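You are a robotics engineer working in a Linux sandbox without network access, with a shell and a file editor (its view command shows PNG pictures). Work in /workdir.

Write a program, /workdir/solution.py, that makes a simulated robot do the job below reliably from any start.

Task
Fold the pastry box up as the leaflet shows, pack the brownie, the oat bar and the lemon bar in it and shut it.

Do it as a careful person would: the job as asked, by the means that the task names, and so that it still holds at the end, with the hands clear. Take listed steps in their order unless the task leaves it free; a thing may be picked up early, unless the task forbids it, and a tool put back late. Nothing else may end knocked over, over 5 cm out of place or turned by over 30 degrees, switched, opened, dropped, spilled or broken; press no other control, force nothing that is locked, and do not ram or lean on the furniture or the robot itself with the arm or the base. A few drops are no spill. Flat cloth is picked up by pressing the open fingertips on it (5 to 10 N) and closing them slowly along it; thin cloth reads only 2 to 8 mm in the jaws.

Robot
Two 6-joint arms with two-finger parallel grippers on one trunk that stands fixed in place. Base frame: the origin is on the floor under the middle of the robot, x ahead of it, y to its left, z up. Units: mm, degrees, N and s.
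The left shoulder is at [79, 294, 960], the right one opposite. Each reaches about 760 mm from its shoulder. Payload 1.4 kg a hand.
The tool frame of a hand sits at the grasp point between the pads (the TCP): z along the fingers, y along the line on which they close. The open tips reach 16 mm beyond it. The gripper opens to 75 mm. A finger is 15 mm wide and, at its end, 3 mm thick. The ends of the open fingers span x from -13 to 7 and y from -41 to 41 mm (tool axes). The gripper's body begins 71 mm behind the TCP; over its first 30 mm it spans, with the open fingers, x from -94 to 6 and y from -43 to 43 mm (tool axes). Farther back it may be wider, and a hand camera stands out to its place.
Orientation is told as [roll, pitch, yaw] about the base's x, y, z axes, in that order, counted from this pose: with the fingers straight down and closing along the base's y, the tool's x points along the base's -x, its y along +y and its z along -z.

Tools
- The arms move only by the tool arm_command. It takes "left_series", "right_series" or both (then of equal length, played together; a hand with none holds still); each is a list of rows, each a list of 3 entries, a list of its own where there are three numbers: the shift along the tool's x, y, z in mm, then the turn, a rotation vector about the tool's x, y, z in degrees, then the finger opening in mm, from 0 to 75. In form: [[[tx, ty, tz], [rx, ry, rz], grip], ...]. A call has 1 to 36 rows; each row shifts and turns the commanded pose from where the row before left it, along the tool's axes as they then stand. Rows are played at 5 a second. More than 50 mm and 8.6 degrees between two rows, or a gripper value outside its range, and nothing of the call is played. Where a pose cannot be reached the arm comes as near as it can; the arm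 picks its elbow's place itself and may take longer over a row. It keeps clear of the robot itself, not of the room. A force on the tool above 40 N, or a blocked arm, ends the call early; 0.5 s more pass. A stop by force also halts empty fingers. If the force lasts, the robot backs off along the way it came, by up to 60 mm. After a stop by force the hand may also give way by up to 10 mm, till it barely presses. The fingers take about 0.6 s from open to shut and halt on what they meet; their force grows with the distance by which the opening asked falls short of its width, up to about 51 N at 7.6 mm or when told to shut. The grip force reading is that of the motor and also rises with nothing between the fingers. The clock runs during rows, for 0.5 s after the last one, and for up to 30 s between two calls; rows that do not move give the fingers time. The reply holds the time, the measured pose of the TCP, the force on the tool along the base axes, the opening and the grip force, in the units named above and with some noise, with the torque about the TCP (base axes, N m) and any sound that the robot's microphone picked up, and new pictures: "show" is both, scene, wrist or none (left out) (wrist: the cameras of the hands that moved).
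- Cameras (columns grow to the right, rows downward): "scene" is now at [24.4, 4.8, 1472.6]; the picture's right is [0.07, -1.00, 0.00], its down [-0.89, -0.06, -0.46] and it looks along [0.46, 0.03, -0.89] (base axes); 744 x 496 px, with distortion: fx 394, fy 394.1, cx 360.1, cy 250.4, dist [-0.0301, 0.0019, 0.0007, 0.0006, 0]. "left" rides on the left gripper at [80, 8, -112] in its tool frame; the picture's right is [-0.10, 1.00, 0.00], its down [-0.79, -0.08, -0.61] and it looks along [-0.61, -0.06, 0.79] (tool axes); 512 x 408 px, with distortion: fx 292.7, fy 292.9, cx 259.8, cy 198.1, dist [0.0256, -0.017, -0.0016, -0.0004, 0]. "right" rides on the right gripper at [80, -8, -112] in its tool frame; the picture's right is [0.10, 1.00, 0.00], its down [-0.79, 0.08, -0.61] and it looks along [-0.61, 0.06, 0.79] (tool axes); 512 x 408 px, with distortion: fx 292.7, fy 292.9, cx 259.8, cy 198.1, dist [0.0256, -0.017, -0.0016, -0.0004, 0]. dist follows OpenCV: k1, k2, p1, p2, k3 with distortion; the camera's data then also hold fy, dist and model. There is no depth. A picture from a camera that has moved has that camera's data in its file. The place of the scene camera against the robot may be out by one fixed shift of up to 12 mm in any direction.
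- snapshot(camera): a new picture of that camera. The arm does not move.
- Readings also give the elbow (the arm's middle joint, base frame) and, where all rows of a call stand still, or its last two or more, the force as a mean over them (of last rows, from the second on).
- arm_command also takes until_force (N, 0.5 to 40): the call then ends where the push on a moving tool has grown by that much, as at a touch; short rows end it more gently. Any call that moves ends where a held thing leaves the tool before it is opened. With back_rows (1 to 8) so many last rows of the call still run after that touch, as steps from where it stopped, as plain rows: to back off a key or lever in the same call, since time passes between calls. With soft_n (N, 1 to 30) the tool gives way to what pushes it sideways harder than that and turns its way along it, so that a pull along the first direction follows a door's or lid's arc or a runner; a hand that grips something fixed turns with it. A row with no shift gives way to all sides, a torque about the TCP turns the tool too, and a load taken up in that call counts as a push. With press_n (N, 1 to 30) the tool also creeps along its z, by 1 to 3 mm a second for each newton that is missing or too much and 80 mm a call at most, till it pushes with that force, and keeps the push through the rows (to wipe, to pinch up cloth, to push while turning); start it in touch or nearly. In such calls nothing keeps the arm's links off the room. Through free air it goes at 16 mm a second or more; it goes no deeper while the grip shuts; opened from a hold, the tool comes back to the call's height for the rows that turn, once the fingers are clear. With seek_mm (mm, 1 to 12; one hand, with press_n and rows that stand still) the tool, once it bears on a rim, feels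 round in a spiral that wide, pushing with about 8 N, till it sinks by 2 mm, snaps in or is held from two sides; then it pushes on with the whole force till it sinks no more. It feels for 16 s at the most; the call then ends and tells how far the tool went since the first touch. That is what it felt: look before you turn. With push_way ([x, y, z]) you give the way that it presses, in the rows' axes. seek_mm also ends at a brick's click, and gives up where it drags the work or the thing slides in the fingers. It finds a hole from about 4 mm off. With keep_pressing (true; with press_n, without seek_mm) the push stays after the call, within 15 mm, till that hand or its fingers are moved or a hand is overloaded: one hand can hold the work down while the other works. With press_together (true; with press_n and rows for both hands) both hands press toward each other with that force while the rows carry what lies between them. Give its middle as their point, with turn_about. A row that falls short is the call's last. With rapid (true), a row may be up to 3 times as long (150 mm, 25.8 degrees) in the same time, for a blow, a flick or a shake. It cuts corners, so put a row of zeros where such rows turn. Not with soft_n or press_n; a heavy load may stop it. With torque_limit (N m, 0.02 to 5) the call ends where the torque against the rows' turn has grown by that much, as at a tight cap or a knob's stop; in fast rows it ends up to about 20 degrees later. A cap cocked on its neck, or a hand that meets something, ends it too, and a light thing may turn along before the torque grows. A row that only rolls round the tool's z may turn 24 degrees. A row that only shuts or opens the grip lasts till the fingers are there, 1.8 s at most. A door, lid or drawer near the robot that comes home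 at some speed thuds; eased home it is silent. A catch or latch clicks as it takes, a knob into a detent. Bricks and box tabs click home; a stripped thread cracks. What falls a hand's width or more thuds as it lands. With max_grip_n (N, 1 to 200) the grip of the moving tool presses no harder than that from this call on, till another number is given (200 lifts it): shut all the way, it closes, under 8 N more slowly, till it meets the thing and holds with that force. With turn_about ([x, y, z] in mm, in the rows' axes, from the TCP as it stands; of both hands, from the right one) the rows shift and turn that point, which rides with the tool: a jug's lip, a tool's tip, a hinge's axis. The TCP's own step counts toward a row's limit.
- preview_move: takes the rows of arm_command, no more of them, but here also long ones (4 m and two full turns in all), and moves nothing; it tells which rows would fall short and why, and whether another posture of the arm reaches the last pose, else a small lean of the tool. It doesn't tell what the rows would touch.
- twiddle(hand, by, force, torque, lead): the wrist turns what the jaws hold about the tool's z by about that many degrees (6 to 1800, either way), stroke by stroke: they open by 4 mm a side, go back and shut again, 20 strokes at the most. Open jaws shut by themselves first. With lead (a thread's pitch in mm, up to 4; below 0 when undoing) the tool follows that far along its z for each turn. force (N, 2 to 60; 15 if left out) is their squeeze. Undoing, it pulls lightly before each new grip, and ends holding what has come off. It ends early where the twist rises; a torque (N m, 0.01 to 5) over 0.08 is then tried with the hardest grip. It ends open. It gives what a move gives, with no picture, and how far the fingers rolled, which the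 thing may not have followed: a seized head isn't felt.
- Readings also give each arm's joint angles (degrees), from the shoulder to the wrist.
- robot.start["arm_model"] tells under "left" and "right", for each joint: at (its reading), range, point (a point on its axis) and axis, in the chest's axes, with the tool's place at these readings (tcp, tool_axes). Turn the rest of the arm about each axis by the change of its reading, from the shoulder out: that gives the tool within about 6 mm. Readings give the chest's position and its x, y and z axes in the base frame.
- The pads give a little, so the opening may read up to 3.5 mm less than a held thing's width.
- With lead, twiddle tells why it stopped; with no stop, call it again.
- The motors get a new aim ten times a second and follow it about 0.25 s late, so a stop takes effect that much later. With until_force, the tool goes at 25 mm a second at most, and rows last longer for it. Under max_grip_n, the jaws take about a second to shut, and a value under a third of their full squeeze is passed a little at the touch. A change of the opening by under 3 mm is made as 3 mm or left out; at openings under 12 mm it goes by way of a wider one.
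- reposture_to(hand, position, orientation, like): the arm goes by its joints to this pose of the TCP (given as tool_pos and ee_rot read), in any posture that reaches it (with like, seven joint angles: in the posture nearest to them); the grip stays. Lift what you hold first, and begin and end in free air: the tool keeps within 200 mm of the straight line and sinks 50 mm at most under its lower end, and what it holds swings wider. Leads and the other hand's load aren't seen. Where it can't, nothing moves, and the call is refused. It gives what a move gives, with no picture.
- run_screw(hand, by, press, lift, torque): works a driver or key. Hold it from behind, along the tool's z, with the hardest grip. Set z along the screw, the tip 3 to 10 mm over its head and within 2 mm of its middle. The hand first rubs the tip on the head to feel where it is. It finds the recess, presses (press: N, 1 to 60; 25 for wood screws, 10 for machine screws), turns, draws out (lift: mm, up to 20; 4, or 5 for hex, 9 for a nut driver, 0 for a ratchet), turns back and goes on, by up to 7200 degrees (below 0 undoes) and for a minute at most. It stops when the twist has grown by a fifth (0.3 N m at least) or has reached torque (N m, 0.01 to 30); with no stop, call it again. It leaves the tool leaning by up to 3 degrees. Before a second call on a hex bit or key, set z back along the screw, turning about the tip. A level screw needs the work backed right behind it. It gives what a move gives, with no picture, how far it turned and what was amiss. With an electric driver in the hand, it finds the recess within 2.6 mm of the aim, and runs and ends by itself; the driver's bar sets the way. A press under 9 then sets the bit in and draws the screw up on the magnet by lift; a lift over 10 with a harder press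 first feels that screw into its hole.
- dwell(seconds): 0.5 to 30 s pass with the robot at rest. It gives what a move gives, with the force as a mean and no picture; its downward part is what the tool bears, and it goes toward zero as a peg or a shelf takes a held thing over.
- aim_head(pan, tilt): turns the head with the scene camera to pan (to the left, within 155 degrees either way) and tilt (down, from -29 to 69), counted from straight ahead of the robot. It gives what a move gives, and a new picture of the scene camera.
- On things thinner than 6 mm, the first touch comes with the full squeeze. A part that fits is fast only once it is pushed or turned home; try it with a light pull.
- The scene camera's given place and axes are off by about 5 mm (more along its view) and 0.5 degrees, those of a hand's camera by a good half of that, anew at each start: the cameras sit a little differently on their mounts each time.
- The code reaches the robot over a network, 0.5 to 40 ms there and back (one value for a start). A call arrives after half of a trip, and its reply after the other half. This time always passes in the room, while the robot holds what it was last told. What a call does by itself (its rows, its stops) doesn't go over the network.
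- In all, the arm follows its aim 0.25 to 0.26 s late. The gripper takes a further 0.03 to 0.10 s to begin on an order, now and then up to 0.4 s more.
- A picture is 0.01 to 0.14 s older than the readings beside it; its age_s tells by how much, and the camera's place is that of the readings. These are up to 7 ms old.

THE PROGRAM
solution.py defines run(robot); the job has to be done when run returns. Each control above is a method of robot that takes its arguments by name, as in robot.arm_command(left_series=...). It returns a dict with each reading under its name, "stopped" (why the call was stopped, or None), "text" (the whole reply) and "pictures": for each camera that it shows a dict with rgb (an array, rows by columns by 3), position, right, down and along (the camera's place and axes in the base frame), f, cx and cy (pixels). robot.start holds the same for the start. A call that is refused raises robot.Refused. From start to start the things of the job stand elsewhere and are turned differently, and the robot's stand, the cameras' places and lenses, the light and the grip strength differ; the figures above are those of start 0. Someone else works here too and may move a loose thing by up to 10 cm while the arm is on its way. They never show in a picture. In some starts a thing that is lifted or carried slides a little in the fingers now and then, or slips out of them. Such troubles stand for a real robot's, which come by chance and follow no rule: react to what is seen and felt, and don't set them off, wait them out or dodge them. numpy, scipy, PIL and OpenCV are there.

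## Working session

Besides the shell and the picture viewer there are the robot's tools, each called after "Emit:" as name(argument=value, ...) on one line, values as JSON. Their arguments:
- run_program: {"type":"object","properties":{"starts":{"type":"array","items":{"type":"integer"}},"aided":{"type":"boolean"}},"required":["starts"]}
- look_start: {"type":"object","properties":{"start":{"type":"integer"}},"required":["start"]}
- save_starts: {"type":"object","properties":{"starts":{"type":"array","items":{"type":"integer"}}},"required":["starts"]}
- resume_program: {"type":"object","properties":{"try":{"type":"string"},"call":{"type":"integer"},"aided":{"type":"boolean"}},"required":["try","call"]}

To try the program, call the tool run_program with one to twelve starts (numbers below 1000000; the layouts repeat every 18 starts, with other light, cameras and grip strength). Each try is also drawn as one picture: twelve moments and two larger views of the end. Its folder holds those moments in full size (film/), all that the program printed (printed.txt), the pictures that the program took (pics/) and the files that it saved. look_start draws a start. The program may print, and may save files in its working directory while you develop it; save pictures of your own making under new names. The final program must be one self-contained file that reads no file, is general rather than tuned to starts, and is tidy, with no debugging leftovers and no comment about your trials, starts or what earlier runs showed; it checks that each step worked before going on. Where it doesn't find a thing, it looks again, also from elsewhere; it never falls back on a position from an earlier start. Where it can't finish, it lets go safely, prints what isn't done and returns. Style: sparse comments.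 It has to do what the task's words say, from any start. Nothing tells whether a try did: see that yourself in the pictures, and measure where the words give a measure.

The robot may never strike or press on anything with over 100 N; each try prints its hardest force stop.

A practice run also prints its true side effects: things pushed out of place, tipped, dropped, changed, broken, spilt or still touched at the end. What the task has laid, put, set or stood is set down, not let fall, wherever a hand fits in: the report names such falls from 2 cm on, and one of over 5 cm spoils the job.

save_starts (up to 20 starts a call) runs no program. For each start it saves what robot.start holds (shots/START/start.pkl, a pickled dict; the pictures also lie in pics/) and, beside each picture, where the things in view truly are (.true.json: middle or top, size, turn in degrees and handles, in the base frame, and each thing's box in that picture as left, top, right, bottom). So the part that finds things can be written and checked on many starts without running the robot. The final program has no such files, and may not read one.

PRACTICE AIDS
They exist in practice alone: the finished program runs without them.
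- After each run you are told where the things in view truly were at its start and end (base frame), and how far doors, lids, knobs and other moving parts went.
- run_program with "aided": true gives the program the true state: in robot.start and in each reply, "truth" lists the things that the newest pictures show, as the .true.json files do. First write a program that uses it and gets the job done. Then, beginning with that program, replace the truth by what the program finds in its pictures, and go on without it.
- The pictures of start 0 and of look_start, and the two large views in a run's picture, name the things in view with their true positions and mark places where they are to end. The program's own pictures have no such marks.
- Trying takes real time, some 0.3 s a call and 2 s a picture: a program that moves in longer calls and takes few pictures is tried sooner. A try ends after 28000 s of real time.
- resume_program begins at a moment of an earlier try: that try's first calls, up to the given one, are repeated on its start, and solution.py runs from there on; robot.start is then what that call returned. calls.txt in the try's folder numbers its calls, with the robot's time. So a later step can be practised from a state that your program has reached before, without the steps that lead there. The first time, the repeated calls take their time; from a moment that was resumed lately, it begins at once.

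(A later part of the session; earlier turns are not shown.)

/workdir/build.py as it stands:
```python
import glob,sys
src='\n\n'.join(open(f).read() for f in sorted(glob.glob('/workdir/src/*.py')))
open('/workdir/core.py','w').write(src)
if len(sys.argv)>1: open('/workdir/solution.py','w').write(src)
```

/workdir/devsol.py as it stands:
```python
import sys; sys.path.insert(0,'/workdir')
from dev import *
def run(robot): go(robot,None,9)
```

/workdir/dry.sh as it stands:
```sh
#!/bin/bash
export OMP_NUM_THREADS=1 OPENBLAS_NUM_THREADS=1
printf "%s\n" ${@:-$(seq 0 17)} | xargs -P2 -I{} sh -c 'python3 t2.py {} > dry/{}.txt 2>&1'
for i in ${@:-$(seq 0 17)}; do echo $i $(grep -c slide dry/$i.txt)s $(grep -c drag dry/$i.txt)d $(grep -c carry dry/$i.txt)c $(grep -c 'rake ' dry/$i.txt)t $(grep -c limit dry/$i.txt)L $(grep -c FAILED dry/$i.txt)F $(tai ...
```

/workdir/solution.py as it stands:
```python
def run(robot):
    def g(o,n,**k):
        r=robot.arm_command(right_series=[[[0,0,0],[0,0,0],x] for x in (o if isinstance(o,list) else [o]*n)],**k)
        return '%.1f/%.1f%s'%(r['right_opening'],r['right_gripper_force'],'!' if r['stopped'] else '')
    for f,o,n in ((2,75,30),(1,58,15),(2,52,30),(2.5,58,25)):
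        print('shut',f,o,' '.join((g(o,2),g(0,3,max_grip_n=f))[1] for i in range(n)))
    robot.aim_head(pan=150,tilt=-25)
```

```bash
cd /workdir && cat src/h_cakes.py
```

```text
# ---------------------------------------------------------------- moving the cakes

# Pitch, the toe's height (the camera under the hand has to clear the table), its depth past the cake's end, and cost.
STANCES = np.array([(33, 5, 18, 16), (44, 5, 18, 17.5), (50, 5, 14, 18), (55, 9, 11, 19), (57, 12.5, 11, 22), (59, 16, 11, 25),
                    (57, 12.5, 6, 36), (59, 16, 6, 39)])


def grasps(name, rough):
    """Poses of a hand that holds a cake, in the cake's frame, and their costs.

    Pitch adds to the reach; rough grasps add more by taking the cake at its near end, askew or lengthwise.
    """
    def by_its_end(yaws, across, along, skews):
        stances = STANCES[STANCES[:, 1] < height - 7]
        yaw, stance, skew = combinations(yaws, range(len(stances)), skews).T
        pitch, low, depth, cost = stances[stance.astype(int)].T
        s, c = sind(abs(skew)), cosd(skew)
        x = depth + (across * s - along * c) / 2
        y = np.sign(skew) * (across / c + 2 * x * s / c - along * s - across * c) / 4
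        return turn(Z, yaw - skew) @ tip_at(vec(x, y, low), 0, pitch, point=TOE), cost + abs(skew) / 3

    length, width, height = CAKES[name]
    yaws = range(0, 360, 90 if length == width else 180)
    yaw, pitch = combinations(yaws, (0, 12, 24, 33, 41)).T
    found = [(turn(Z, yaw) @ tip_at(vec(0.35 * pitch - 11, 0, 4.5), 0, pitch, point=TOE), pitch / 8)]
    if rough:
        found.append(by_its_end(yaws, width, length, np.linspace(-1, 1, 5) * (18 if length == width else 28)))
    if rough and width < length < 72:
        poses, cost = by_its_end((90, 270), length, width, [0])
        found.append((poses, cost + 14))
    return [np.concatenate(column) for column in zip(*found)]


def squared(grip):
    """A grasp once the jaws have turned the cake square between them."""
    T = turn(Z, -wrap(yaw_of(grip), 90)) @ grip
    return T @ move(0, -(origin(T) * T[..., :3, 1]).sum(-1), 0)


def span(name, grip):
    return abs(squared(grip)[..., :3, 1]) @ CAKES[name]


def way_in(name, grip, rows=(4, 3, 3, 3)):
    """A path to a grasp: from above, or along the table where the cake hardly fits between the jaws."""
    tight = (span(name, grip) > 65) | (abs(wrap(yaw_of(grip), 90)) > 5)
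    above, low, behind = through([(35, 35, 24), (13, 4, 24), (4, 0, 18), (1, 0, 7), (0, 0, 0)], rows)
    along = low[:, None] * Z + behind[:, None] * unit(grip[..., None, :3, 0] * (1, 1, 0))
    return frame(np.where(tight[..., None, None], along, above[:, None] * Z)) @ grip[..., None, :, :]


def cake_points(name, T):
    return apply(T, combinations((-0.5, -0.17, 0.17, 0.5), (-0.5, 0, 0.5), (0.3, 1)) * CAKES[name])


def slots(name):
    """Places for a cake in the tray, clear of the lid's wings and flap, and their costs: corners are best."""
    x, y, yaw = combinations(np.linspace(-1, 1, 13), np.linspace(-1, 1, 13), (0, 90, 180, 270)).T
    play = (76, 74) - np.where(yaw[:, None] % 180 == 0, CAKES[name][:2], CAKES[name][1::-1]) / 2
    return move(x * play[:, 0], 6 + y * play[:, 1], CARD) @ turn(Z, yaw), ((1 - abs(vec(x, y))) * play).sum(1) / 3


def sweeps(side, name, cake):
    """Strokes with the flat of the shut fingers, where the cake goes once it lies flush with them, and their costs."""
    options = combinations((1, -1), range(-10, 46, 11), (15, 25, 35), (0, 15, 30, 45), (35, 50, 65, 90, 120))
    way, swivel, beyond, bend, length = options.T[..., None]
    yaw = heading(side, origin(cake)) + way * (swivel + bend * np.linspace(0, 1, 16))
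    along, ahead = vec(cosd(yaw), sind(yaw), 0), vec(-way * sind(yaw), way * cosd(yaw), 0)
    turned = yaw - yaw[:, :1] + wrap(yaw[:, :1] - yaw_of(cake), 90)
    R = turn(Z, yaw_of(cake) + turned)
    corners = cake_points(name, cake) - origin(cake)
    first = corners[(ahead[:, 0] @ corners.T).argmin(1), None]
    start = origin(cake) + beyond[..., None] * along[:, :1] + ((first * ahead[:, :1]).sum(-1, keepdims=True) - 9) * ahead[:, :1]
    steps = (cosd(22) * ahead - sind(22) * along) * length[..., None] / 15
    tips = start + np.cumsum(steps, 1) - steps[:, :1]
    centres = tips - (beyond[..., None] - 4) * along + abs(ahead[:, :1] @ R[:, 0, :3, :3]) @ CAKES[name][:, None] / 2 * ahead
    # Only the fingers' last 30 mm are low enough to push, and a cake turns by about a degree for each millimetre.
    doubt = (abs(beyond - (first * along[:, :1]).sum(-1) - 16) - 14).clip(0) + (abs(turned[:, -1:]) - 1.1 * (length - 9)).clip(0)
    return frame(tips + 6 * Z) @ attitude(yaw, 65) @ turn(Z, 90 * way) @ frame(-TOE), frame(centres) @ R, (length / 8 + doubt)[:, 0]


def footprint(P):
    """Points taken down onto the table and thinned out."""
    return np.unique((P.reshape(-1, 3) * (1, 1, 0) / 10).round(), axis=0) * 10 + TABLE * Z


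class Carrier(Surveyor):
    """Moves cakes out of the way and into the box."""

    def cake_room(self, name, T):
        """How far a cake at T keeps from the standing card and the other cakes."""
        card = surface(self.angles, 16)
        points = [apply(self.box, card[card[:, 2] > 8]), [(0, 0, 0)]]
        points += [cake_points(other, pose) for other, pose in self.all_cakes().items() if other != name]
        return cake_block(name, T).distance(np.vstack(points)).min(-1)

    def grasp_margins(self, side, name, T, grips, spare=75):
        """For each place of a cake and each grasp, how much room the hand has with its jaws so much wider than the cake."""
        poses = T[:, None, None] @ way_in(name, grips, 1)[:, (0, 1, 4), :]
        if T[0, 2, 3] > TABLE + 1:
            poses = up(vec(30, 12, 0)) @ poses
        opening = np.minimum(span(name, grips) + spare, 75)[:, None]
        return np.minimum(self.margin(side, poses, opening, self.box, self.angles, [name]).min(-1), 15)

    def best_move(self, name, targets, cost):
        """The hand and the grasp for taking a cake to one of the targets, and that target."""
        parking = len(targets) and targets[0, 2, 3] < TABLE + 1
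        grips, effort = grasps(name, rough=parking)
        effort = effort + self.whim(len(effort))
        room = np.minimum(1.5 * self.cake_room(name, targets) - 6, 15)
        best = np.argsort(cost - 1.5 * room + 1000 * (room <= 0))[:min(1200, (room > 0).sum())]
        targets, cost, room = targets[best], cost[best], room[best]
        moves = []
        for side in SIDE:
            pick = self.grasp_margins(side, name, self.cakes[name][None], grips)[0]
            for i in np.argsort(effort - pick + 1000 * (pick <= 0))[:min(8, (pick > 0).sum(), len(targets))]:
                margin = np.minimum(self.grasp_margins(side, name, targets, squared(grips[i:i + 1]), 12)[:, 0], room)
                score = np.where(margin > 5 * parking, 1.5 * margin + pick[i] - cost - effort[i], -np.inf)
                moves.append((score.max(), side, grips[i], targets[score.argmax()]))
        best = max(moves, key=lambda found: found[0], default=[-np.inf])
        return best[1:] if np.isfinite(best[0]) else None

    def free_places(self, name, reserved):
        """Other places on the table for a cake, and their distances from the box and from the reserved points."""
        u, v, yaw = combinations(range(-456, 500, 24), range(55, 420, 24), range(0, 180, 30)).T
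        T, now = self.table @ move(u, v, 0) @ turn(Z, yaw), self.cakes[name]
        other = (norm(origin(T) - origin(now)) > 25) | (abs(wrap(yaw_of(T) - yaw_of(now), 90)) > 20)
        T = T[other & (norm(origin(T) - (150, 0, TABLE)) < 620) & (self.room_gap(origin(T)[:, None] + 20 * Z, 0) > 50)]
        taken = footprint(np.vstack([reserved, apply(self.box, surface(self.angles))]))
        gap = np.concatenate([cake_block(name, part).distance(taken).min(-1) for part in np.array_split(T, 10)])
        T, gap = T[gap > 26], gap[gap > 26]
        return join(T, T @ turn(Z, 180)), np.tile(gap, 2)

    def park(self, name, reserved=np.zeros((0, 3)), onward=None):
        """Sets a cake down clear of the reserved points, where it is easy to take up and on to one of the onward places.

        A cake that can't be taken has its way cleared or is raked instead. Tells whether any of this could be done.
        """
        T, gap = self.free_places(name, reserved)
        grips, effort = (a[1::2] for a in grasps(name, False))
        handy = []
        for side in SIDE:
            margins = self.grasp_margins(side, name, T[:len(T) // 2], grips)
            if onward is not None:
                margins = np.minimum(margins, self.grasp_margins(side, name, onward, grips, 12).max(0, initial=-60))
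            handy.append((margins - effort).max(1))
        cost = norm(origin(T) - origin(self.cakes[name])) / 25 - np.minimum(gap, 110 if len(reserved) else 50) / 4
        cost += (100 - self.inland(origin(T))).clip(0) / 5 + 15 * CHEST.hides(origin(self.eye), origin(T), 20)
        cost -= np.tile(np.max(handy, 0).clip(-60), 2) * (0.5 if onward is None else 2)
        if self.carry(name, T, cost):
            return True
        centre, order = origin(self.cakes[name]), self.nearest_first()
        for fan in (0, 45):
            bearing, swivel, distance = combinations([heading(side, centre) for side in SIDE], np.linspace(-fan, fan, 11), range(60, 250, 20)).T
            lanes = centre - vec(distance * cosd(bearing + swivel), distance * sind(bearing + swivel), 0)
            for other in order[:order.index(name)]:
                if cake_block(other, self.cakes[other]).distance(lanes).min() < 18:
                    return self.park(other, np.vstack([reserved, lanes]))
            if self.rake(name):
                return True
        return False

    def far_off(self, name):
        grips = self.cakes[name] @ grasps(name, False)[0]
        return max(self.margin(side, grips, 75, touch=[name]).max() for side in SIDE) < -15

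    def nearest_first(self):
        return sorted(self.cakes, key=lambda name: norm(origin(self.cakes[name])[:2]))

    def pack(self, name):
        """Packs a cake or brings it nearer to that; tells whether it could."""
        places, cost = slots(name)
        places = self.box @ places
        if not self.carry(name, places, cost):
            return self.park(name, onward=places[self.cake_room(name, places) > 4])
        self.packed[name] = inv(self.box) @ self.cakes.pop(name)
        self.observe()
        return True

    def come_to(self, side, name, T, opening):
        """Takes a hand to T and finds the cake anew with its camera."""
        self.stand_aside(OTHER[side], avoid=self.hands[side].spheres(T, opening))
        self.fly(side, T, opening)
        view, before = self.look(side), self.cakes[name]
        self.greys[side] = table_shade(view, origin(before))
        cake, shown, seen = self.trace(view, name, self.greys[side], before, (8, 8, 30))
        self.note('close', name, cake, origin(cake) - origin(before), shown, seen, view)
        if seen > 0.25:
            if shown < 0.4 * seen:
                self.lose(name)
                raise Moved(f'the {name} has been moved')
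            self.cakes[name] = cake

    def strokes(self, name, cake):
        """The strokes that can be made at a cake there, best first: score, hand, path and where the cake goes."""
        grips, effort = grasps(name, True)
        card, found = apply(self.box, surface(self.angles, 16)), []

        def room(cakes):
            gaps = self.cake_room(name, cakes), cake_block(name, cakes).distance(card).min(-1)
            return np.min([*gaps, self.room_gap(origin(cakes)[..., None, :] + 20 * Z, 40), self.inland(origin(cakes)) - 45], 0)

        for side in SIDE:
            paths, cakes, cost = sweeps(side, name, cake)
            poses = join(up(30) @ paths[:, :1], paths[:, ::3], up(35) @ back_off(paths[:, -1:], 22))
            margin = self.margin(side, poses, 0, self.box, self.angles, [name]).min(1).clip(None, 10)
            for i in np.flatnonzero((margin > 1) & (cost < 30)):
                if room(cakes[i, 5::5]).min() > min(10, room(cake) - 4):
                    then = max((self.grasp_margins(hand, name, cakes[i, -1:], grips) - effort / 2).max() for hand in SIDE)
                    found.append((margin[i] + then - cost[i], side, paths[i], cakes[i, -1]))
        return sorted(found, key=lambda stroke: -stroke[0])

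    def rake(self, name):
        """Sweeps a cake that no hand can take to a better place; tells whether there was a way to."""
        strokes = self.strokes(name, self.cakes[name])[:10]
        if not strokes:
            return False
        scores = [stroke[0] for stroke in strokes]
        if scores[0] < -5:  # it takes a second stroke
            scores = [max([then[0] for then in self.strokes(name, cake)] + [score - 20]) for score, _, _, cake in strokes]
        score, side, path, cake = strokes[np.argmax(scores - self.whim(len(scores)))]
        self.note('rake', name, side, self.cakes[name], cake, score)
        before = origin(self.cakes[name])
        self.come_to(side, name, up(30) @ path[0], 0)
        shift = origin(self.cakes[name]) - before
        if norm(shift) < 14:
            path, self.busy[side] = frame(shift) @ path, None
            self.go(side, join(up(vec(20, 12, 6, 2)) @ path[0], path, path[-1]))
            self.cakes[name] = cake
            self.go(side, up(vec(0, 2, 10, 20, 35)) @ path[-1] @ move(vec(-4, -8, -10, -10, -10), 0, vec(0, -2, -8, -14, -22)))
            del self.busy[side]
            self.lose(name)
            self.seek_cakes()
        return True

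    def carry(self, name, targets, cost):
        """Takes a cake to the best of the targets; tells whether it could reach one."""
        for _ in range(4):
            found = self.best_move(name, targets, cost)
            if found is None:
                return False
            side, grip, target = found
            planned = self.cakes[name] @ grip
            self.note('carry', name, side, self.cakes[name], target, apply(grip, TOE), np.degrees(np.arccos(-grip[2, 2])))
            self.stand_aside(OTHER[side], avoid=self.hands[side].spheres(line(planned, up(60) @ target @ grip, 60, 30), 75))
            self.come_to(side, name, self.cakes[name] @ way_in(name, grip)[0], 75)
            T = self.cakes[name] @ grip
            if max(apart(T, planned)) < 12 and self.grasp_margins(side, name, self.cakes[name][None], grip[None]).min() > -3:
                break
        else:
            raise Failed(f'cannot get hold of the {name}')
        self.take_up(side, name, grip)
        self.set_down(target, wary=True)
        return True

    def take_up(self, side, name, grip):
        T, self.busy[side] = self.cakes[name] @ grip, None
        self.go(side, self.cakes[name] @ way_in(name, grip))
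        if (origin(self.pose(side)) - origin(T))[2] > 6:
            raise Failed(f'a finger has come down on the {name}')
        # The jaws overshoot their limit by a few newtons, and a soft cake keeps a dent from 7 N on.
        for attempt, limit in enumerate((4, 6) if name == HARD_CAKE else (2, 2, 2.5)):
            if attempt:
                self.go(side, T, [self.opening(side) + 10] * 2)
            self.go(side, T, [0] * 8, max_grip_n=limit)
            self.note('gripped', self.opening(side), self.squeeze(side))
            if self.squeeze(side) > 1.8 or self.opening(side) < 0.7 * span(name, grip):
                break
        self.load = side, name, squared(grip)
        self.check_hold()
        self.go(side, up(vec(3, 8, 14, 18)) @ T, carrying=True)
        self.check_hold()

    def look_below(self, target):
        """With a cake in the hand: raises if something near its target has been moved."""
        side, held, _ = self.load
        scene = self.make_sure(side)
        near = {name: T for name, T in self.cakes.items() if name != held and norm(origin(T) - origin(target)) < 170}
        view = self.look(side) if near else None
        for name, T in near.items():
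            if self.gone(scene, name, self.greys['scene'], T) or view.sees(origin(T)[None])[0] and self.gone(view, name, table_shade(view, origin(T)), T):
                self.lose(name)
                raise Moved(f'the {name} has been moved')

    def set_down(self, target, wary=False):
        side, name, grip = self.load
        lift = 70 if target[2, 3] > TABLE + 1 else 30
        self.fly(side, up(lift) @ target @ grip)
        self.check_hold()
        if wary:
            self.look_below(target)
        self.go(side, up(np.r_[np.arange(lift, 8, -8), 5, 2, 0, -1, -1]) @ target @ grip, carrying=True)
        self.note('lowered', self.opening(side))
        self.check_hold()
        self.set_grip(side, self.opening(side) + 14, 4)
        self.cakes[name], self.load = target, None
        self.go(side, up(np.linspace(4, max(lift, 35), 6)) @ target @ grip, max_grip_n=200)
        del self.busy[side]

    def holds_cake(self):
        side, name, grip = self.load
        return self.opening(side) > 0.7 * span(name, grip) and self.squeeze(side) > 0.5

    def check_hold(self):
        if not self.holds_cake():
            raise Slipped(f'the {self.load[1]} is not in the hand')

    def load_margin(self, T):
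        """How much room the carried cake has with the hand at T."""
        _, name, grip = self.load
        cake = T @ inv(grip)
        P = cake_points(name, cake)
        return 2 * np.min([self.cake_room(name, cake), self.room_gap(P, 0), CHEST.distance(P).min(-1), P[..., 2].min(-1) - TABLE - 11], 0)
```

```bash
cd /workdir && cp -r src bak/src112 && cp devsol.py solution.py && cat src/a_math.py && cat fake.py t2.py
```

```text
"""Folds the pastry box as its leaflet shows, packs the three cakes and shuts the lid."""
import contextlib
import copy
import functools
import itertools
import math
import re

import cv2
import numpy as np
from scipy.optimize import least_squares
from scipy.spatial.transform import Rotation

X, Y, Z = np.eye(3)
TABLE = 740.0
CARD = 3.0
SIDE = {'left': 1, 'right': -1}
OTHER = {'left': 'right', 'right': 'left'}


class Failed(Exception):
    pass


# ---------------------------------------------------------------- poses
# Poses are 4 x 4 matrices. Most functions also take arrays of arguments and give arrays of poses.

def vec(*v):
    return np.stack(np.broadcast_arrays(*v), -1).astype(float)


def norm(v):
    return np.linalg.norm(v, axis=-1)


def unit(v):
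    return v / norm(v)[..., None]


def sind(a):
    return np.sin(np.radians(a))


def cosd(a):
    return np.cos(np.radians(a))


def atand(y, x):
    return np.degrees(np.arctan2(y, x))


def wrap(a, period=360):
    return (a + period / 2) % period - period / 2


def frame(p=(0, 0, 0), R=np.eye(3)):
    T = np.zeros(np.broadcast_shapes(np.shape(p)[:-1], R.shape[:-2]) + (4, 4))
    T[..., :3, :3], T[..., :3, 3], T[..., 3, 3] = R, p, 1
    return T


def move(x, y, z):
    return frame(vec(x, y, z))


def turn(axis, deg):
    k = np.cross(np.eye(3), axis)
    deg = np.asarray(deg, float)[..., None, None]
    return frame(R=np.eye(3) + sind(deg) * k + (1 - cosd(deg)) * (k @ k))


def up(height):
    return move(0, 0, height)


def on_table(x, y, yaw, height=0):
    return move(x, y, TABLE + height) @ turn(Z, yaw)


def origin(T):
    return T[..., :3, 3]


def yaw_of(T):
    return atand(T[..., 1, 0], T[..., 0, 0])


def inv(T):
    R = np.swapaxes(T[..., :3, :3], -1, -2)
    return frame(-(R @ T[..., :3, 3:])[..., 0], R)


def apply(T, P):
    P = np.asarray(P, float)
    shift = origin(T)[..., None, :] if P.ndim > 1 and T.ndim > 2 else origin(T)
    return P @ np.swapaxes(T[..., :3, :3], -1, -2) + shift


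def rotvec(T):
    return Rotation.from_matrix(T[..., :3, :3]).as_rotvec(degrees=True)


def nudge(x):
    return frame(x[..., :3], Rotation.from_rotvec(x[..., 3:6], degrees=True).as_matrix())


def twist(T):
    return np.concatenate([origin(T), rotvec(T)], -1)


def blend(A, B, t):
    return A @ nudge(np.asarray(t, float)[..., None] * twist(inv(A) @ B))


def apart(A, B):
    """Distance and angle between two poses."""
    d = twist(inv(A) @ B)
    return norm(d[..., :3]), norm(d[..., 3:])


def steps_between(A, B, step, angle):
    distance, turned = apart(A, B)
    return max(1, math.ceil(max(distance / step, turned / angle) - 1e-9))


def line(A, B, step=20, angle=6):
    n = steps_between(A, B, step, angle)
    return blend(A, B, np.arange(1, n + 1) / n)


def join(*parts):
    """Strings poses and paths together; a path runs along the last axis before the matrices."""
    parts = [T[None] if T.ndim == 2 else T for T in parts]
    batch = np.broadcast_shapes(*(T.shape[:-3] for T in parts))
    return np.concatenate([np.broadcast_to(T, batch + T.shape[-3:]) for T in parts], -3)


def through(keys, rows):
    """Goes from each key (a row of numbers) to the next in so many rows; gives one array a column."""
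    keys = np.array(keys, float)
    legs = zip(keys, keys[1:], np.broadcast_to(rows, len(keys) - 1))
    return np.vstack([keys[:1]] + [np.linspace(a, b, n + 1)[1:] for a, b, n in legs]).T


def combinations(*choices):
    return np.array(list(itertools.product(*choices)), float)


def lattice(x, y, z=0):
    return combinations(x, y, [z])


def search(score, centre, spread, count=200, rounds=8, enough=np.inf):
    """Cross-entropy search for the numbers with the highest score; score takes many rows of them at once."""
    rng = np.random.default_rng(0)
    pool = centre + np.asarray(spread) * rng.normal(size=(2 * count, len(spread)))
    pool[0] = centre
    scores = score(pool)
    for _ in range(rounds):
        best = np.argsort(-scores)[:count // 8]
        pool, scores = pool[best], scores[best]
        if scores[0] >= enough:
            break
        a, b, c = (pool[rng.integers(len(pool), size=count)] for _ in range(3))
        new = a + 0.55 * (b - c) + 0.25 * pool.std(0) * rng.normal(size=a.shape)
        pool, scores = np.vstack([pool, new]), np.r_[scores, score(new)]
    return pool[scores.argmax()], scores.max()


def solve(errors, spread, soft, start=None, rounds=4):
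    """Robust Gauss-Newton fit; spread is how far each unknown is expected to lie from zero."""
    spread = np.asarray(spread, float)
    x = np.zeros(len(spread)) if start is None else np.array(start, float)
    for _ in range(rounds):
        e = errors(x)
        J = np.array([(errors(x + d) - e) / 1e-3 for d in np.eye(len(x)) * 1e-3]).T
        w = 1 / (1 + (e / soft) ** 2) ** 2 / (4 * soft) ** 2
        x = x - np.linalg.solve(J.T @ (J * w[:, None]) + np.diag(spread ** -2), J.T @ (w * e) + x / spread ** 2)
    return x
# kinematic stand-in for the robot: checks planning and reach on all layouts
import sys,pickle,time,core
from core import *
import dev
from dev import fmt
class Fake:
    class Refused(Exception): pass
    def __init__(s):
        s.start=pickle.load(open('/workdir/shots/0/start.pkl','rb')); s.r=dict(s.start); s.T={k:read_pose(s.start,k) for k in SIDE}; s.n=0; s.rows=0; s.held={}; s.put('left',tip_at(vec(250,380,950),15)); s.put('right',tip_at(vec(200,-170,950),43)); s.start=dict(s.r)
    def put(s,k,T):
        s.T[k]=T; s.r[k+'_tool_pos']=origin(T); s.r[k+'_ee_rot']=Rotation.from_matrix((T@DOWN)[:3,:3]).as_euler('xyz',degrees=True); s.r['stopped']=None
    def arm_command(s,**a):
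        s.n+=1
        for k in SIDE:
            for t,r,g in a.get(k+'_series',[]):
                s.put(k,s.T[k]@nudge(np.r_[t,r])); s.r[k+'_opening']=max(g,s.held.get(k,2.5)); s.r[k+'_gripper_force']=10; s.r[k+'_ft_force']=[0,0,14]; s.rows+=1
                sl=slack(joints_for(k,s.T[k]))
                if sl<0: print('   !! limit',k,round(sl,1),joints_for(k,s.T[k]))
        s.r['heard']='click, click'; return dict(s.r)
    def dwell(s,seconds): s.n+=1; return dict(s.r)
def make(layout,cls,verbose=True):
    L=pickle.load(open('/workdir/layouts.pkl','rb'))[layout]
    class F(cls):
        def observe(s,loose=None,views=(),guesses=()): s.clear_view(apply(s.box,surface(s.angles,60)))
        def make_sure(s,side): pass
        calibrated_at=None
        def look(s,c): return None
        def follow(s): pass
        def take_aim(s,side): pass
        def look_below(s,T): pass
        def narrow(s,side,o): s.set_grip(side,o)
        def has_come_to(s,*a): return True
        def come_to(s,side,name,T,o): s.stand_aside(OTHER[side],avoid=s.hands[side].spheres(T,o)); s.fly(side,T,o); s.robot.held={side:CAKES[name][1]} if o else {}
        def lose(s,name): pass
        def seek_cakes(s): pass
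        def set_down(s,*a,**k): cls.set_down(s,*a,**k); s.robot.held={}
        def approach(s,side,T,opening,*a,**k): s.robot.held[side]=9 if a==(45,) and opening==30 else 2.5; cls.approach(s,side,T,opening,*a,**k)
        def note(s,*w):
            if verbose and w[0] not in ('pinched','squeezed','clamped','turned','pressed','lifted','wall','gripped','lowered','closing','seated','rubbed'): print(' ',*map(fmt,w),flush=True)
    J=F(Fake()); J.box,J.table,J.leaflet,J.cakes=L['box'],L['table'],L['leaflet'],dict(L['cakes']); J.blocks=furniture(J.table)+[leaflet_block(J.leaflet)]; J.eye=frame((24,5,1472))
    for h in J.hands.values(): h.lens=np.eye(4)
    return J
Hand.leaning=lambda s,T,force,point: T+0*frame(force)
_seat=Seat.do
def seat(s,job,*a):
    try: _seat(s,job,*a)
    except Failed as e:
        if 'missed the top' not in str(e): raise
    job.angles=s.after; return {}
Seat.do=seat
def state(lay,i,verbose=True):
    J=make(lay,Job,verbose); J.box,J.angles,J.cakes,J.packed,T,g=pickle.load(open('/workdir/dry/%d_%d.pkl'%(lay,i),'rb'))
    for k in SIDE: J.robot.put(k,T[k]); J.hands[k].command=T[k]; J.hands[k].grip=g[k]; J.robot.r[k+'_opening']=g[k]
    J.reading=dict(J.robot.r); return J
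from fake import *
import traceback
for lay in map(int,sys.argv[1:]):
    J=make(lay,Job); t=time.time(); print('layout',lay,fmt(J.box)); n=0
    for i in range(60):
        try:
            pickle.dump((J.box,J.angles,J.cakes,J.packed,J.robot.T,{k:h.grip for k,h in J.hands.items()}),open('dry/%d_%d.pkl'%(lay,i),'wb'))
            if not J.advance(): print('DONE'); break
            J.setbacks=0
        except Failed as e:
            print('FAILED',i,e,[f.name for f in traceback.extract_tb(e.__traceback__)][2:]); n+=1; J.setbacks+=1; J.busy={}; J.load=None
            if n>3: break
    print('time',round(time.time()-t),'calls',J.robot.n,'rows',J.robot.rows)
```

```bash
cd /workdir && cat src/k_lid.py src/l_run.py
```

```text
# ---------------------------------------------------------------- the lid

PUSHERS = combinations((0, 40, -40), (1, -1), (0, 12, -12, 24, -24, 36, -36, 48, -48))


def pusher(option, shape, lean, r, off=0):
    """Shut fingers against the lid's outside, r from its hinge, coming from behind."""
    along, flip, skew = option
    return jaws(origin(unfold(shape)['lid'] @ move(along, r, -CARD / 2 - off)), -lean, 0, flip, skew)


class Raise(Step):
    """Tips the tray so that a finger gets under the lid, and stands the back wall and the lid up."""
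    name, guesses = 'back wall', ({'back': 0, 'lid': 0}, {'back': 0, 'lid': 24})
    # Tilt, then the back wall and the lid as the finger would have them, and its lean.
    KEYS = np.array([(45, -22, -14, 66), (45, -8, -4, 66), (20, 22, 6, 66), (0, 52, 13, 63), (0, 90, 24, 55), (0, 28, 5, 60)])

    def __init__(self, angles):
        self.after, self.r = {**angles, 'back': 37, 'lid': max(angles.get('lid', 0), 8)}, 152 if angles.get('flap', 0) > 25 else 200
        self.tipped = {**angles, 'tilt': 45, 'back': angles.get('back', 0) - 9, 'lid': angles.get('lid', 0) - 5}
        tilt, back, lid, lean = np.insert(self.KEYS, 2, self.KEYS[1:3].mean(0), 0)[[0, 0, 2, 3, 4, 5, 6]].T
        poses = back_off(pusher(PUSHERS.T[..., None], {'tilt': tilt, 'back': back, 'lid': lid}, lean, self.r), (30, 0, 0, 0, 0, 0, 12))
        shape = {**angles, 'tilt': tilt, 'back': np.r_[[self.tipped['back']] * 2, back[2:6], 37],
                 'lid': np.r_[[self.tipped['lid']] * 2, lid[2:6], 8]}
        self.helper = WallGrip(shape)
        self.sketch(PUSHERS, abs(PUSHERS[:, 0]) / 20 + abs(PUSHERS[:, 2]) / 6, poses, [0] * 7, shape, LID_PANELS)

    def do(self, job, side, *option):
        other = OTHER[side]
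        grip = inv(job.box) @ job.hands[other].aim

        def pose(tilt, back, lid, lean):
            return job.box @ pusher(option, {'tilt': tilt, 'back': back, 'lid': lid}, lean, self.r)

        job.stand_aside(side, card=apply(job.box, self.swept))
        job.go(other, job.box @ tipped(np.linspace(0, 45, 18)) @ grip)
        job.angles = self.tipped
        job.approach(side, pose(*self.KEYS[0]), 0, check=False)
        keys = through(self.KEYS[:5], (5, 12, 10, 14))
        job.play({side: pose(*keys), other: job.box @ tipped(keys[0]) @ grip})
        job.angles = self.after
        job.wait(8)
        job.go(side, pose(*through(self.KEYS[[4, 3, 5]], 8)))
        job.withdraw(side, 12)
        return {'back': 6, 'lid': 4}

    def review(self, angles):
        if angles['back'] < 20 and angles['lid'] > 14:
            angles.update(dict.fromkeys(EARS[2:], 79))
        return angles['back'] >= 20


class Wing(Step):
    """Takes a wing of the raised lid by its faces, from the lid's end, and turns it in."""

    def __init__(self, angles, name):
        self.name, self.before, self.start = name, dict(angles), angles.get(name, 0)
        self.after = {**angles, name: 88}
        self.helper = WallGrip({**angles, 'tilt': vec(0, 24, 12)})
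        options = combinations((0, 12, 24), (0, 12, -12, 24), (160, 156))
        tilt, skew, top = options.T[..., None]
        turned = self.start + (top - self.start) * (0, 0, 0.5, 1)
        self.sketch(options, tilt / 6 + abs(skew) / 4 + (160 - top), back_off(self.pose(tilt, skew, turned), (55, 0, 0, 0)), (60, 60, 3, 3),
                    {**angles, name: turned, 'tilt': tilt, 'flap': angles.get('flap', 0) - vec(0, 0, 0, 35)}, [name, 'lid', 'flap'])

    def pose(self, tilt, skew, angle):
        s = outward(self.name)
        return unfold({**self.before, 'tilt': tilt, self.name: angle})[self.name] @ by_faces(144 * s, 32, 90 + 90 * s, s, skew)

    def do(self, job, side, tilt, skew, top):
        other = OTHER[side]
        angles = np.linspace(self.start, top, int((top - self.start) / 5) + 2)
        path = job.box @ self.pose(tilt, skew, angles)
        tipping = job.box @ tipped(np.linspace(0, tilt, 10)) @ inv(job.box) @ job.hands[other].aim
        card = np.vstack([surface({**self.before, 'tilt': share * tilt}, 36) for share in (0, 0.33, 0.67, 1)])
        job.stand_aside(side, card=apply(job.box, card))
        job.go(other, tipping)
        job.angles['tilt'] = tilt
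        job.approach(side, path[0], 60, 55, check=False)
        bend(job, side, path, self.name)
        job.angles[self.name] = max(kept(top) - 5, self.start)
        job.go(side, path[angles > kept(top) - 6][::-1])
        job.set_grip(side, 30)
        job.withdraw(side, 55)
        job.go(other, tipping[::-1])
        del job.angles['tilt']
        return {self.name: 6, 'back': 4}


class Flap(Step):
    """Takes the flap by its faces and bends it over, letting the lid down as far as the arm needs.

    It is left springy: its push against the front wall is what keeps the lid shut.
    """
    name, TOP = 'flap', 134

    def __init__(self, angles):
        self.before, self.start = dict(angles), angles.get('flap', 0)
        self.helper, self.after = WallGrip(self.before), {**angles, 'flap': kept(self.TOP), 'back': 4, 'lid': 3}
        options = combinations((0, 30, -30), (1, -1), (0, 12, -12, 24, -24), (0, 0.3, 0.6))
        along, flip, skew, share = options.T[..., None]
        turned = vec(self.start, self.start, max(self.start, 60), self.TOP, kept(self.TOP))
        shape = self.folds(turned, share)
        self.sketch(options, abs(along) / 20 + abs(skew) / 4 + 4 * share, back_off(self.pose(along, flip, skew, shape), (60, 0, 0, 0, 50)),
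                    (60, 60, 3, 3, 30), shape, ['flap'])

    def folds(self, angle, share):
        left = 1 - (1 - share) * np.minimum((angle - self.start) / 60, 1)
        return {**self.before, 'flap': angle, 'back': left * self.before['back'], 'lid': left * self.before['lid']}

    def pose(self, along, flip, skew, shape):
        return unfold(shape)['flap'] @ by_faces(along, 15, -90, flip, skew)

    def do(self, job, side, along, flip, skew, share):
        angles = np.linspace(self.start, self.TOP, 36)
        path = job.box @ self.pose(along, flip, skew, self.folds(angles, share))
        job.approach(side, path[0], 60, 60)
        bend(job, side, path, 'flap', -Z * np.maximum(angles[:, None] - 70, 0) / 30)
        job.go(side, path[angles > kept(self.TOP) - 3][::-1])
        job.angles = {**self.after, 'back': 5 + share * self.before['back']}
        job.set_grip(side, 30)
        job.withdraw(side, 50)
        return {'back': 8, 'flap': 6}


class Tucker:
    """A helper that holds the front wall down with a fingertip, and then pushes the flap in behind it."""
    opening, touch = 0, ('flap', 'front', 'top', 'inner')
    options = combinations((0, 30, -30), (1, -1), (0, 15, -15, 30, -30))
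    cost = abs(options[:, 0]) / 15 + abs(options[:, 2]) / 6

    def __init__(self, shape):
        self.shape, self.option = shape, None

    @staticmethod
    def on_wall(option):
        along, flip, skew = option
        return FRONT @ jaws(vec(along, 92.5, 57), -32, 0, flip, skew)

    @staticmethod
    def on_flap(option, lid, flap):
        along, flip, skew = option
        P = origin(unfold({'back': 90, 'lid': lid, 'flap': flap})['flap'] @ move(-along, np.interp(lid, (70, 78), (35, 28)), -CARD))
        return FRONT @ jaws(apply(FRONT, P), -45, 0, flip, skew)

    def round_to_flap(self, option, flap):
        return move(0, vec(-32, -12, 0, 0), vec(-8, 0, 0, 0)) @ self.on_flap(option, 55, flap - 29)

    def poses(self, side, boxes):
        option = self.options.T[..., None]
        return boxes[:, None, None] @ join(back_off(self.on_wall(option), (25, 0, 0)), self.round_to_flap(option, self.shape['flap'])[:, ::3],
                                           back_off(self.on_flap(option, vec(65, 78, 78), vec(self.shape['flap'], 105, 105)), (0, 0, 50)))

    def take(self, job, side, option):
        self.option = self.options[option]
        T = job.box @ self.on_wall(self.option)
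        job.approach(side, T, 0, 25)
        job.go(side, T, force=ramp(-6 * Z, 4, 1))


class Close(Step):
    """Pushes the lid over from behind while the helper tucks the flap in, and presses it down."""
    name, bearing, pressed = 'lid', vec(0, -30, 0), False
    guesses = [{'back': back, 'lid': lid} for back, lid in ((88, 90), (86, 68), (82, 32), (42, 45), (40, 20))]

    def __init__(self, angles):
        back, lid = angles['back'], angles['lid']
        self.after = {**angles, 'back': 90, 'lid': 90, 'flap': 85}
        # The back wall, the lid, and the finger's lean, distance from the hinge and distance off the lid.
        self.keys = np.array([(back, lid, 66, 150, 18), (max(back, 60), max(lid, 15), 66, 150, 0), (90, max(lid, 30), 55, 140, 0),
                              (90, 55, 48, 130, 0), (90, 65, 45, 130, 0), (90, 78, 45, 130, 0), (90, 90, 35, 130, 0)])
        keys = self.keys[[0, 0, 2, 3, 3, 4, 5, 6]].T
        shape = {**angles, 'back': keys[0], 'lid': keys[1]}
        self.helper = Tucker(shape)
        poses = back_off(self.pose(PUSHERS.T[..., None], *keys), [38] + [0] * 7)
        self.sketch(PUSHERS, abs(PUSHERS[:, 0]) / 15 + abs(PUSHERS[:, 2]) / 6, poses, [0] * 8, shape, LID_PANELS)

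    def pose(self, option, back, lid, lean, r, off=0):
        return pusher(option, {'back': back, 'lid': lid}, lean, r, off)

    def do(self, job, side, *option):
        other, tucker = OTHER[side], self.helper

        def pose(*keys):
            return job.box @ self.pose(option, *keys)

        def tucking(lid, flap):
            return job.box @ tucker.on_flap(tucker.option, lid, flap)

        job.approach(side, pose(*self.keys[0]), 0, 38, check=False)
        job.go(side, pose(*through(self.keys[:4], 10)))
        if not job.has_come_to({'back': 90, 'lid': 55}, {'lid': 3, 'flap': 3}):
            raise Failed('the lid is jammed')
        wall, flap = tucker.on_wall(tucker.option), job.angles['flap']
        job.go(other, job.box @ join(move(0, vec(0, 0, -15), vec(0, 3, 8)) @ wall, tucker.round_to_flap(tucker.option, flap)))
        lid, flap = through([(55, flap - 29), (64, flap - 19), (65, flap), (68, 105), (78, 105)], (6, 5, 10, 10))
        job.play({side: pose(90, lid, np.interp(lid, (55, 64), (48, 45)), 130), other: tucking(lid, flap)})
        job.go(other, back_off(tucking(78, 105), (4, 8)))
        job.withdraw(other, 45)
        for keys in np.array_split(through(self.keys[5:], 14), 3, axis=1):
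            job.go(side, pose(*keys))
            lag = (origin(job.pose(side)) - origin(job.hands[side].aim))[2]
            job.note('closing', keys[1, -1], lag)
            if lag > 6:
                break
        else:
            job.go(side, pose(*self.keys[-1]), force=ramp(-10 * Z, 4))
            job.wait(3)
            job.angles, self.pressed = self.after, True
        job.go(side, up(np.arange(0, 60, 3)) @ job.hands[side].true(read_pose(job.reading, side)))
        job.withdraw(side, 20)
        job.wait(5)
        return {'lid': 6, 'back': 4} if self.pressed else {'lid': 12, 'back': 6, 'flap': 6}

    def review(self, angles):
        if self.pressed and min(angles['back'], angles['lid']) > 80:
            angles.update(back=90, lid=90)
        return shut(angles)


def remaining(angles, shift=0):
    """The leaflet's steps that are still to be done; shift changes the order among like ones."""
    steps = []

    def due(name, least):
        return angles.get(name, 0) < least

    def add(kind, *name):
        nonlocal angles
        if kind in (Wing, Flap, Close) and angles.get('back', 0) + min(angles.get('lid', 0), 0) < 22:
            add(Raise)
        if kind is not Seat and angles.get('grips', 0) >= (1 if kind is Close else 3):
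            add(Seat)
        steps.append(kind(angles, *name))
        angles = steps[-1].after

    def rolled(names):
        return names[shift % len(names):] + names[:shift % len(names)]

    if not locked(angles):
        for name in rolled(SIDES):
            if due(name, 27):
                add(Pinch, name)
            if due(name, 72):
                add(Fold, name)
        if due('inner', 31) and due('front', 20):
            add(Pinch, 'inner')
        for name in rolled(EARS):
            if due(name, 80):
                add(Ear, name)
        if due('front', 20):
            add(Lift)
        add(Lock)
    for name in rolled(EARS[2:]):
        if due(name, 80):
            add(Ear, name)
    if due('flap', 45):
        for name in rolled(WINGS):
            if due(name, 70):
                add(Wing, name)
        add(Flap)
    if not shut(angles):
        add(Close)
    return steps
# ---------------------------------------------------------------- the job

class Job(Planner):
    placed = False

    def advance(self):
        """Does the next thing; tells whether there was any."""
        steps = remaining(self.angles)
        if not steps:
            return False
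        if self.missing():
            self.seek_cakes()
        if any(self.park(name) for name in self.nearest_first() if self.far_off(name)):
            return True
        least, self.placed = 1 if self.placed else 4, False
        step = next((s for s in (remaining(self.angles, shift)[0] for shift in range(4)) if self.can(s, least)), None)
        if step is None:
            self.place_for(steps)
            self.placed = True
        elif not isinstance(step, Close) or not self.cakes:
            self.perform(step)
        elif not any(self.pack(name) for name in self.nearest_first()):
            self.place_for(steps, list(self.cakes))
        return True

    def unload(self):
        """Puts a cake that is still in the hand back, or else down where it is."""
        side, name, grip = self.load
        self.wait(1)
        if self.holds_cake():
            with contextlib.suppress(Failed):
                return self.set_down(self.cakes[name])
        if self.holds_cake():
            height = origin(self.pose(side) @ inv(grip))[2] - TABLE
            with contextlib.suppress(Failed):
                self.go(side, up(-np.linspace(0, height, 20)) @ self.pose(side), until_force=8)
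        self.load, self.cakes[name] = None, self.pose(side) @ inv(grip)
        self.lose(name)

    def let_go(self):
        """Sets down what the hands hold and draws them out, the working hand before its helper."""
        if self.load:
            self.unload()
        for side, way in reversed(list(self.busy.items())):
            with contextlib.suppress(Failed):
                if way is None:
                    self.go(side, self.pose(side))
                else:
                    i = np.argmin(sum(apart(way, self.pose(side))))
                    self.go(side, join(line(self.hands[side].aim, way[i], 6, 3), way[i // 2:i + 1][::-1]))
            with contextlib.suppress(Failed):
                self.set_grip(side, max(self.opening(side) + 16, 36) if self.opening(side) > 0.8 else 0, 4, max_grip_n=200)
                self.withdraw(side, 55)
        self.busy = {}
        self.angles = {**self.angles, 'tilt': 0}

    def recover(self):
        self.let_go()
        step, fixed = self.doing, WALLS if locked(self.angles) else ('top',)
        if step:
            self.observe({name: 12 for name in step.touch if name not in fixed and (name == step.name or name not in EARS)}, guesses=step.guesses)
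            step.review(self.angles)
        else:
            self.observe()
        self.doing = None

    def work(self):
        self.survey()
        troubles, upset = 0, False
        for _ in range(90):
            try:
                if upset:
                    self.recover()
                upset = False
                if not self.advance():
                    return
                self.setbacks = 0
            except Failed as trouble:
                self.note('TROUBLE', trouble)
                troubles, self.setbacks, upset = troubles + 1, self.setbacks + 1, True
                if troubles > 12:
                    raise
        raise Failed('it takes too many attempts')


def run(robot):
    job = Job(robot)
    try:
        job.work()
    except (Failed, robot.Refused) as trouble:
        with contextlib.suppress(robot.Refused):
            job.let_go()
        undone = [step.name for step in remaining(job.angles)] + [name for name in CAKES if name not in job.packed]
        print(f'Gave up, as {trouble}. Not folded or packed:', ', '.join(undone))
```

```bash
cd /workdir && python3 build.py && time ./dry.sh 1 2 && tail -5 dry/1.txt dry/2.txt
```

```text
1 2s 1d 4c 0t 0L 0F DONE time 75 calls 470 rows 4346
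2 4s 4d 7c 0t 0L 0F DONE time 116 calls 556 rows 5298
real	1m56.535s
user	3m0.625s
sys	0m7.221s
tail: option used in invalid context -- 5
```

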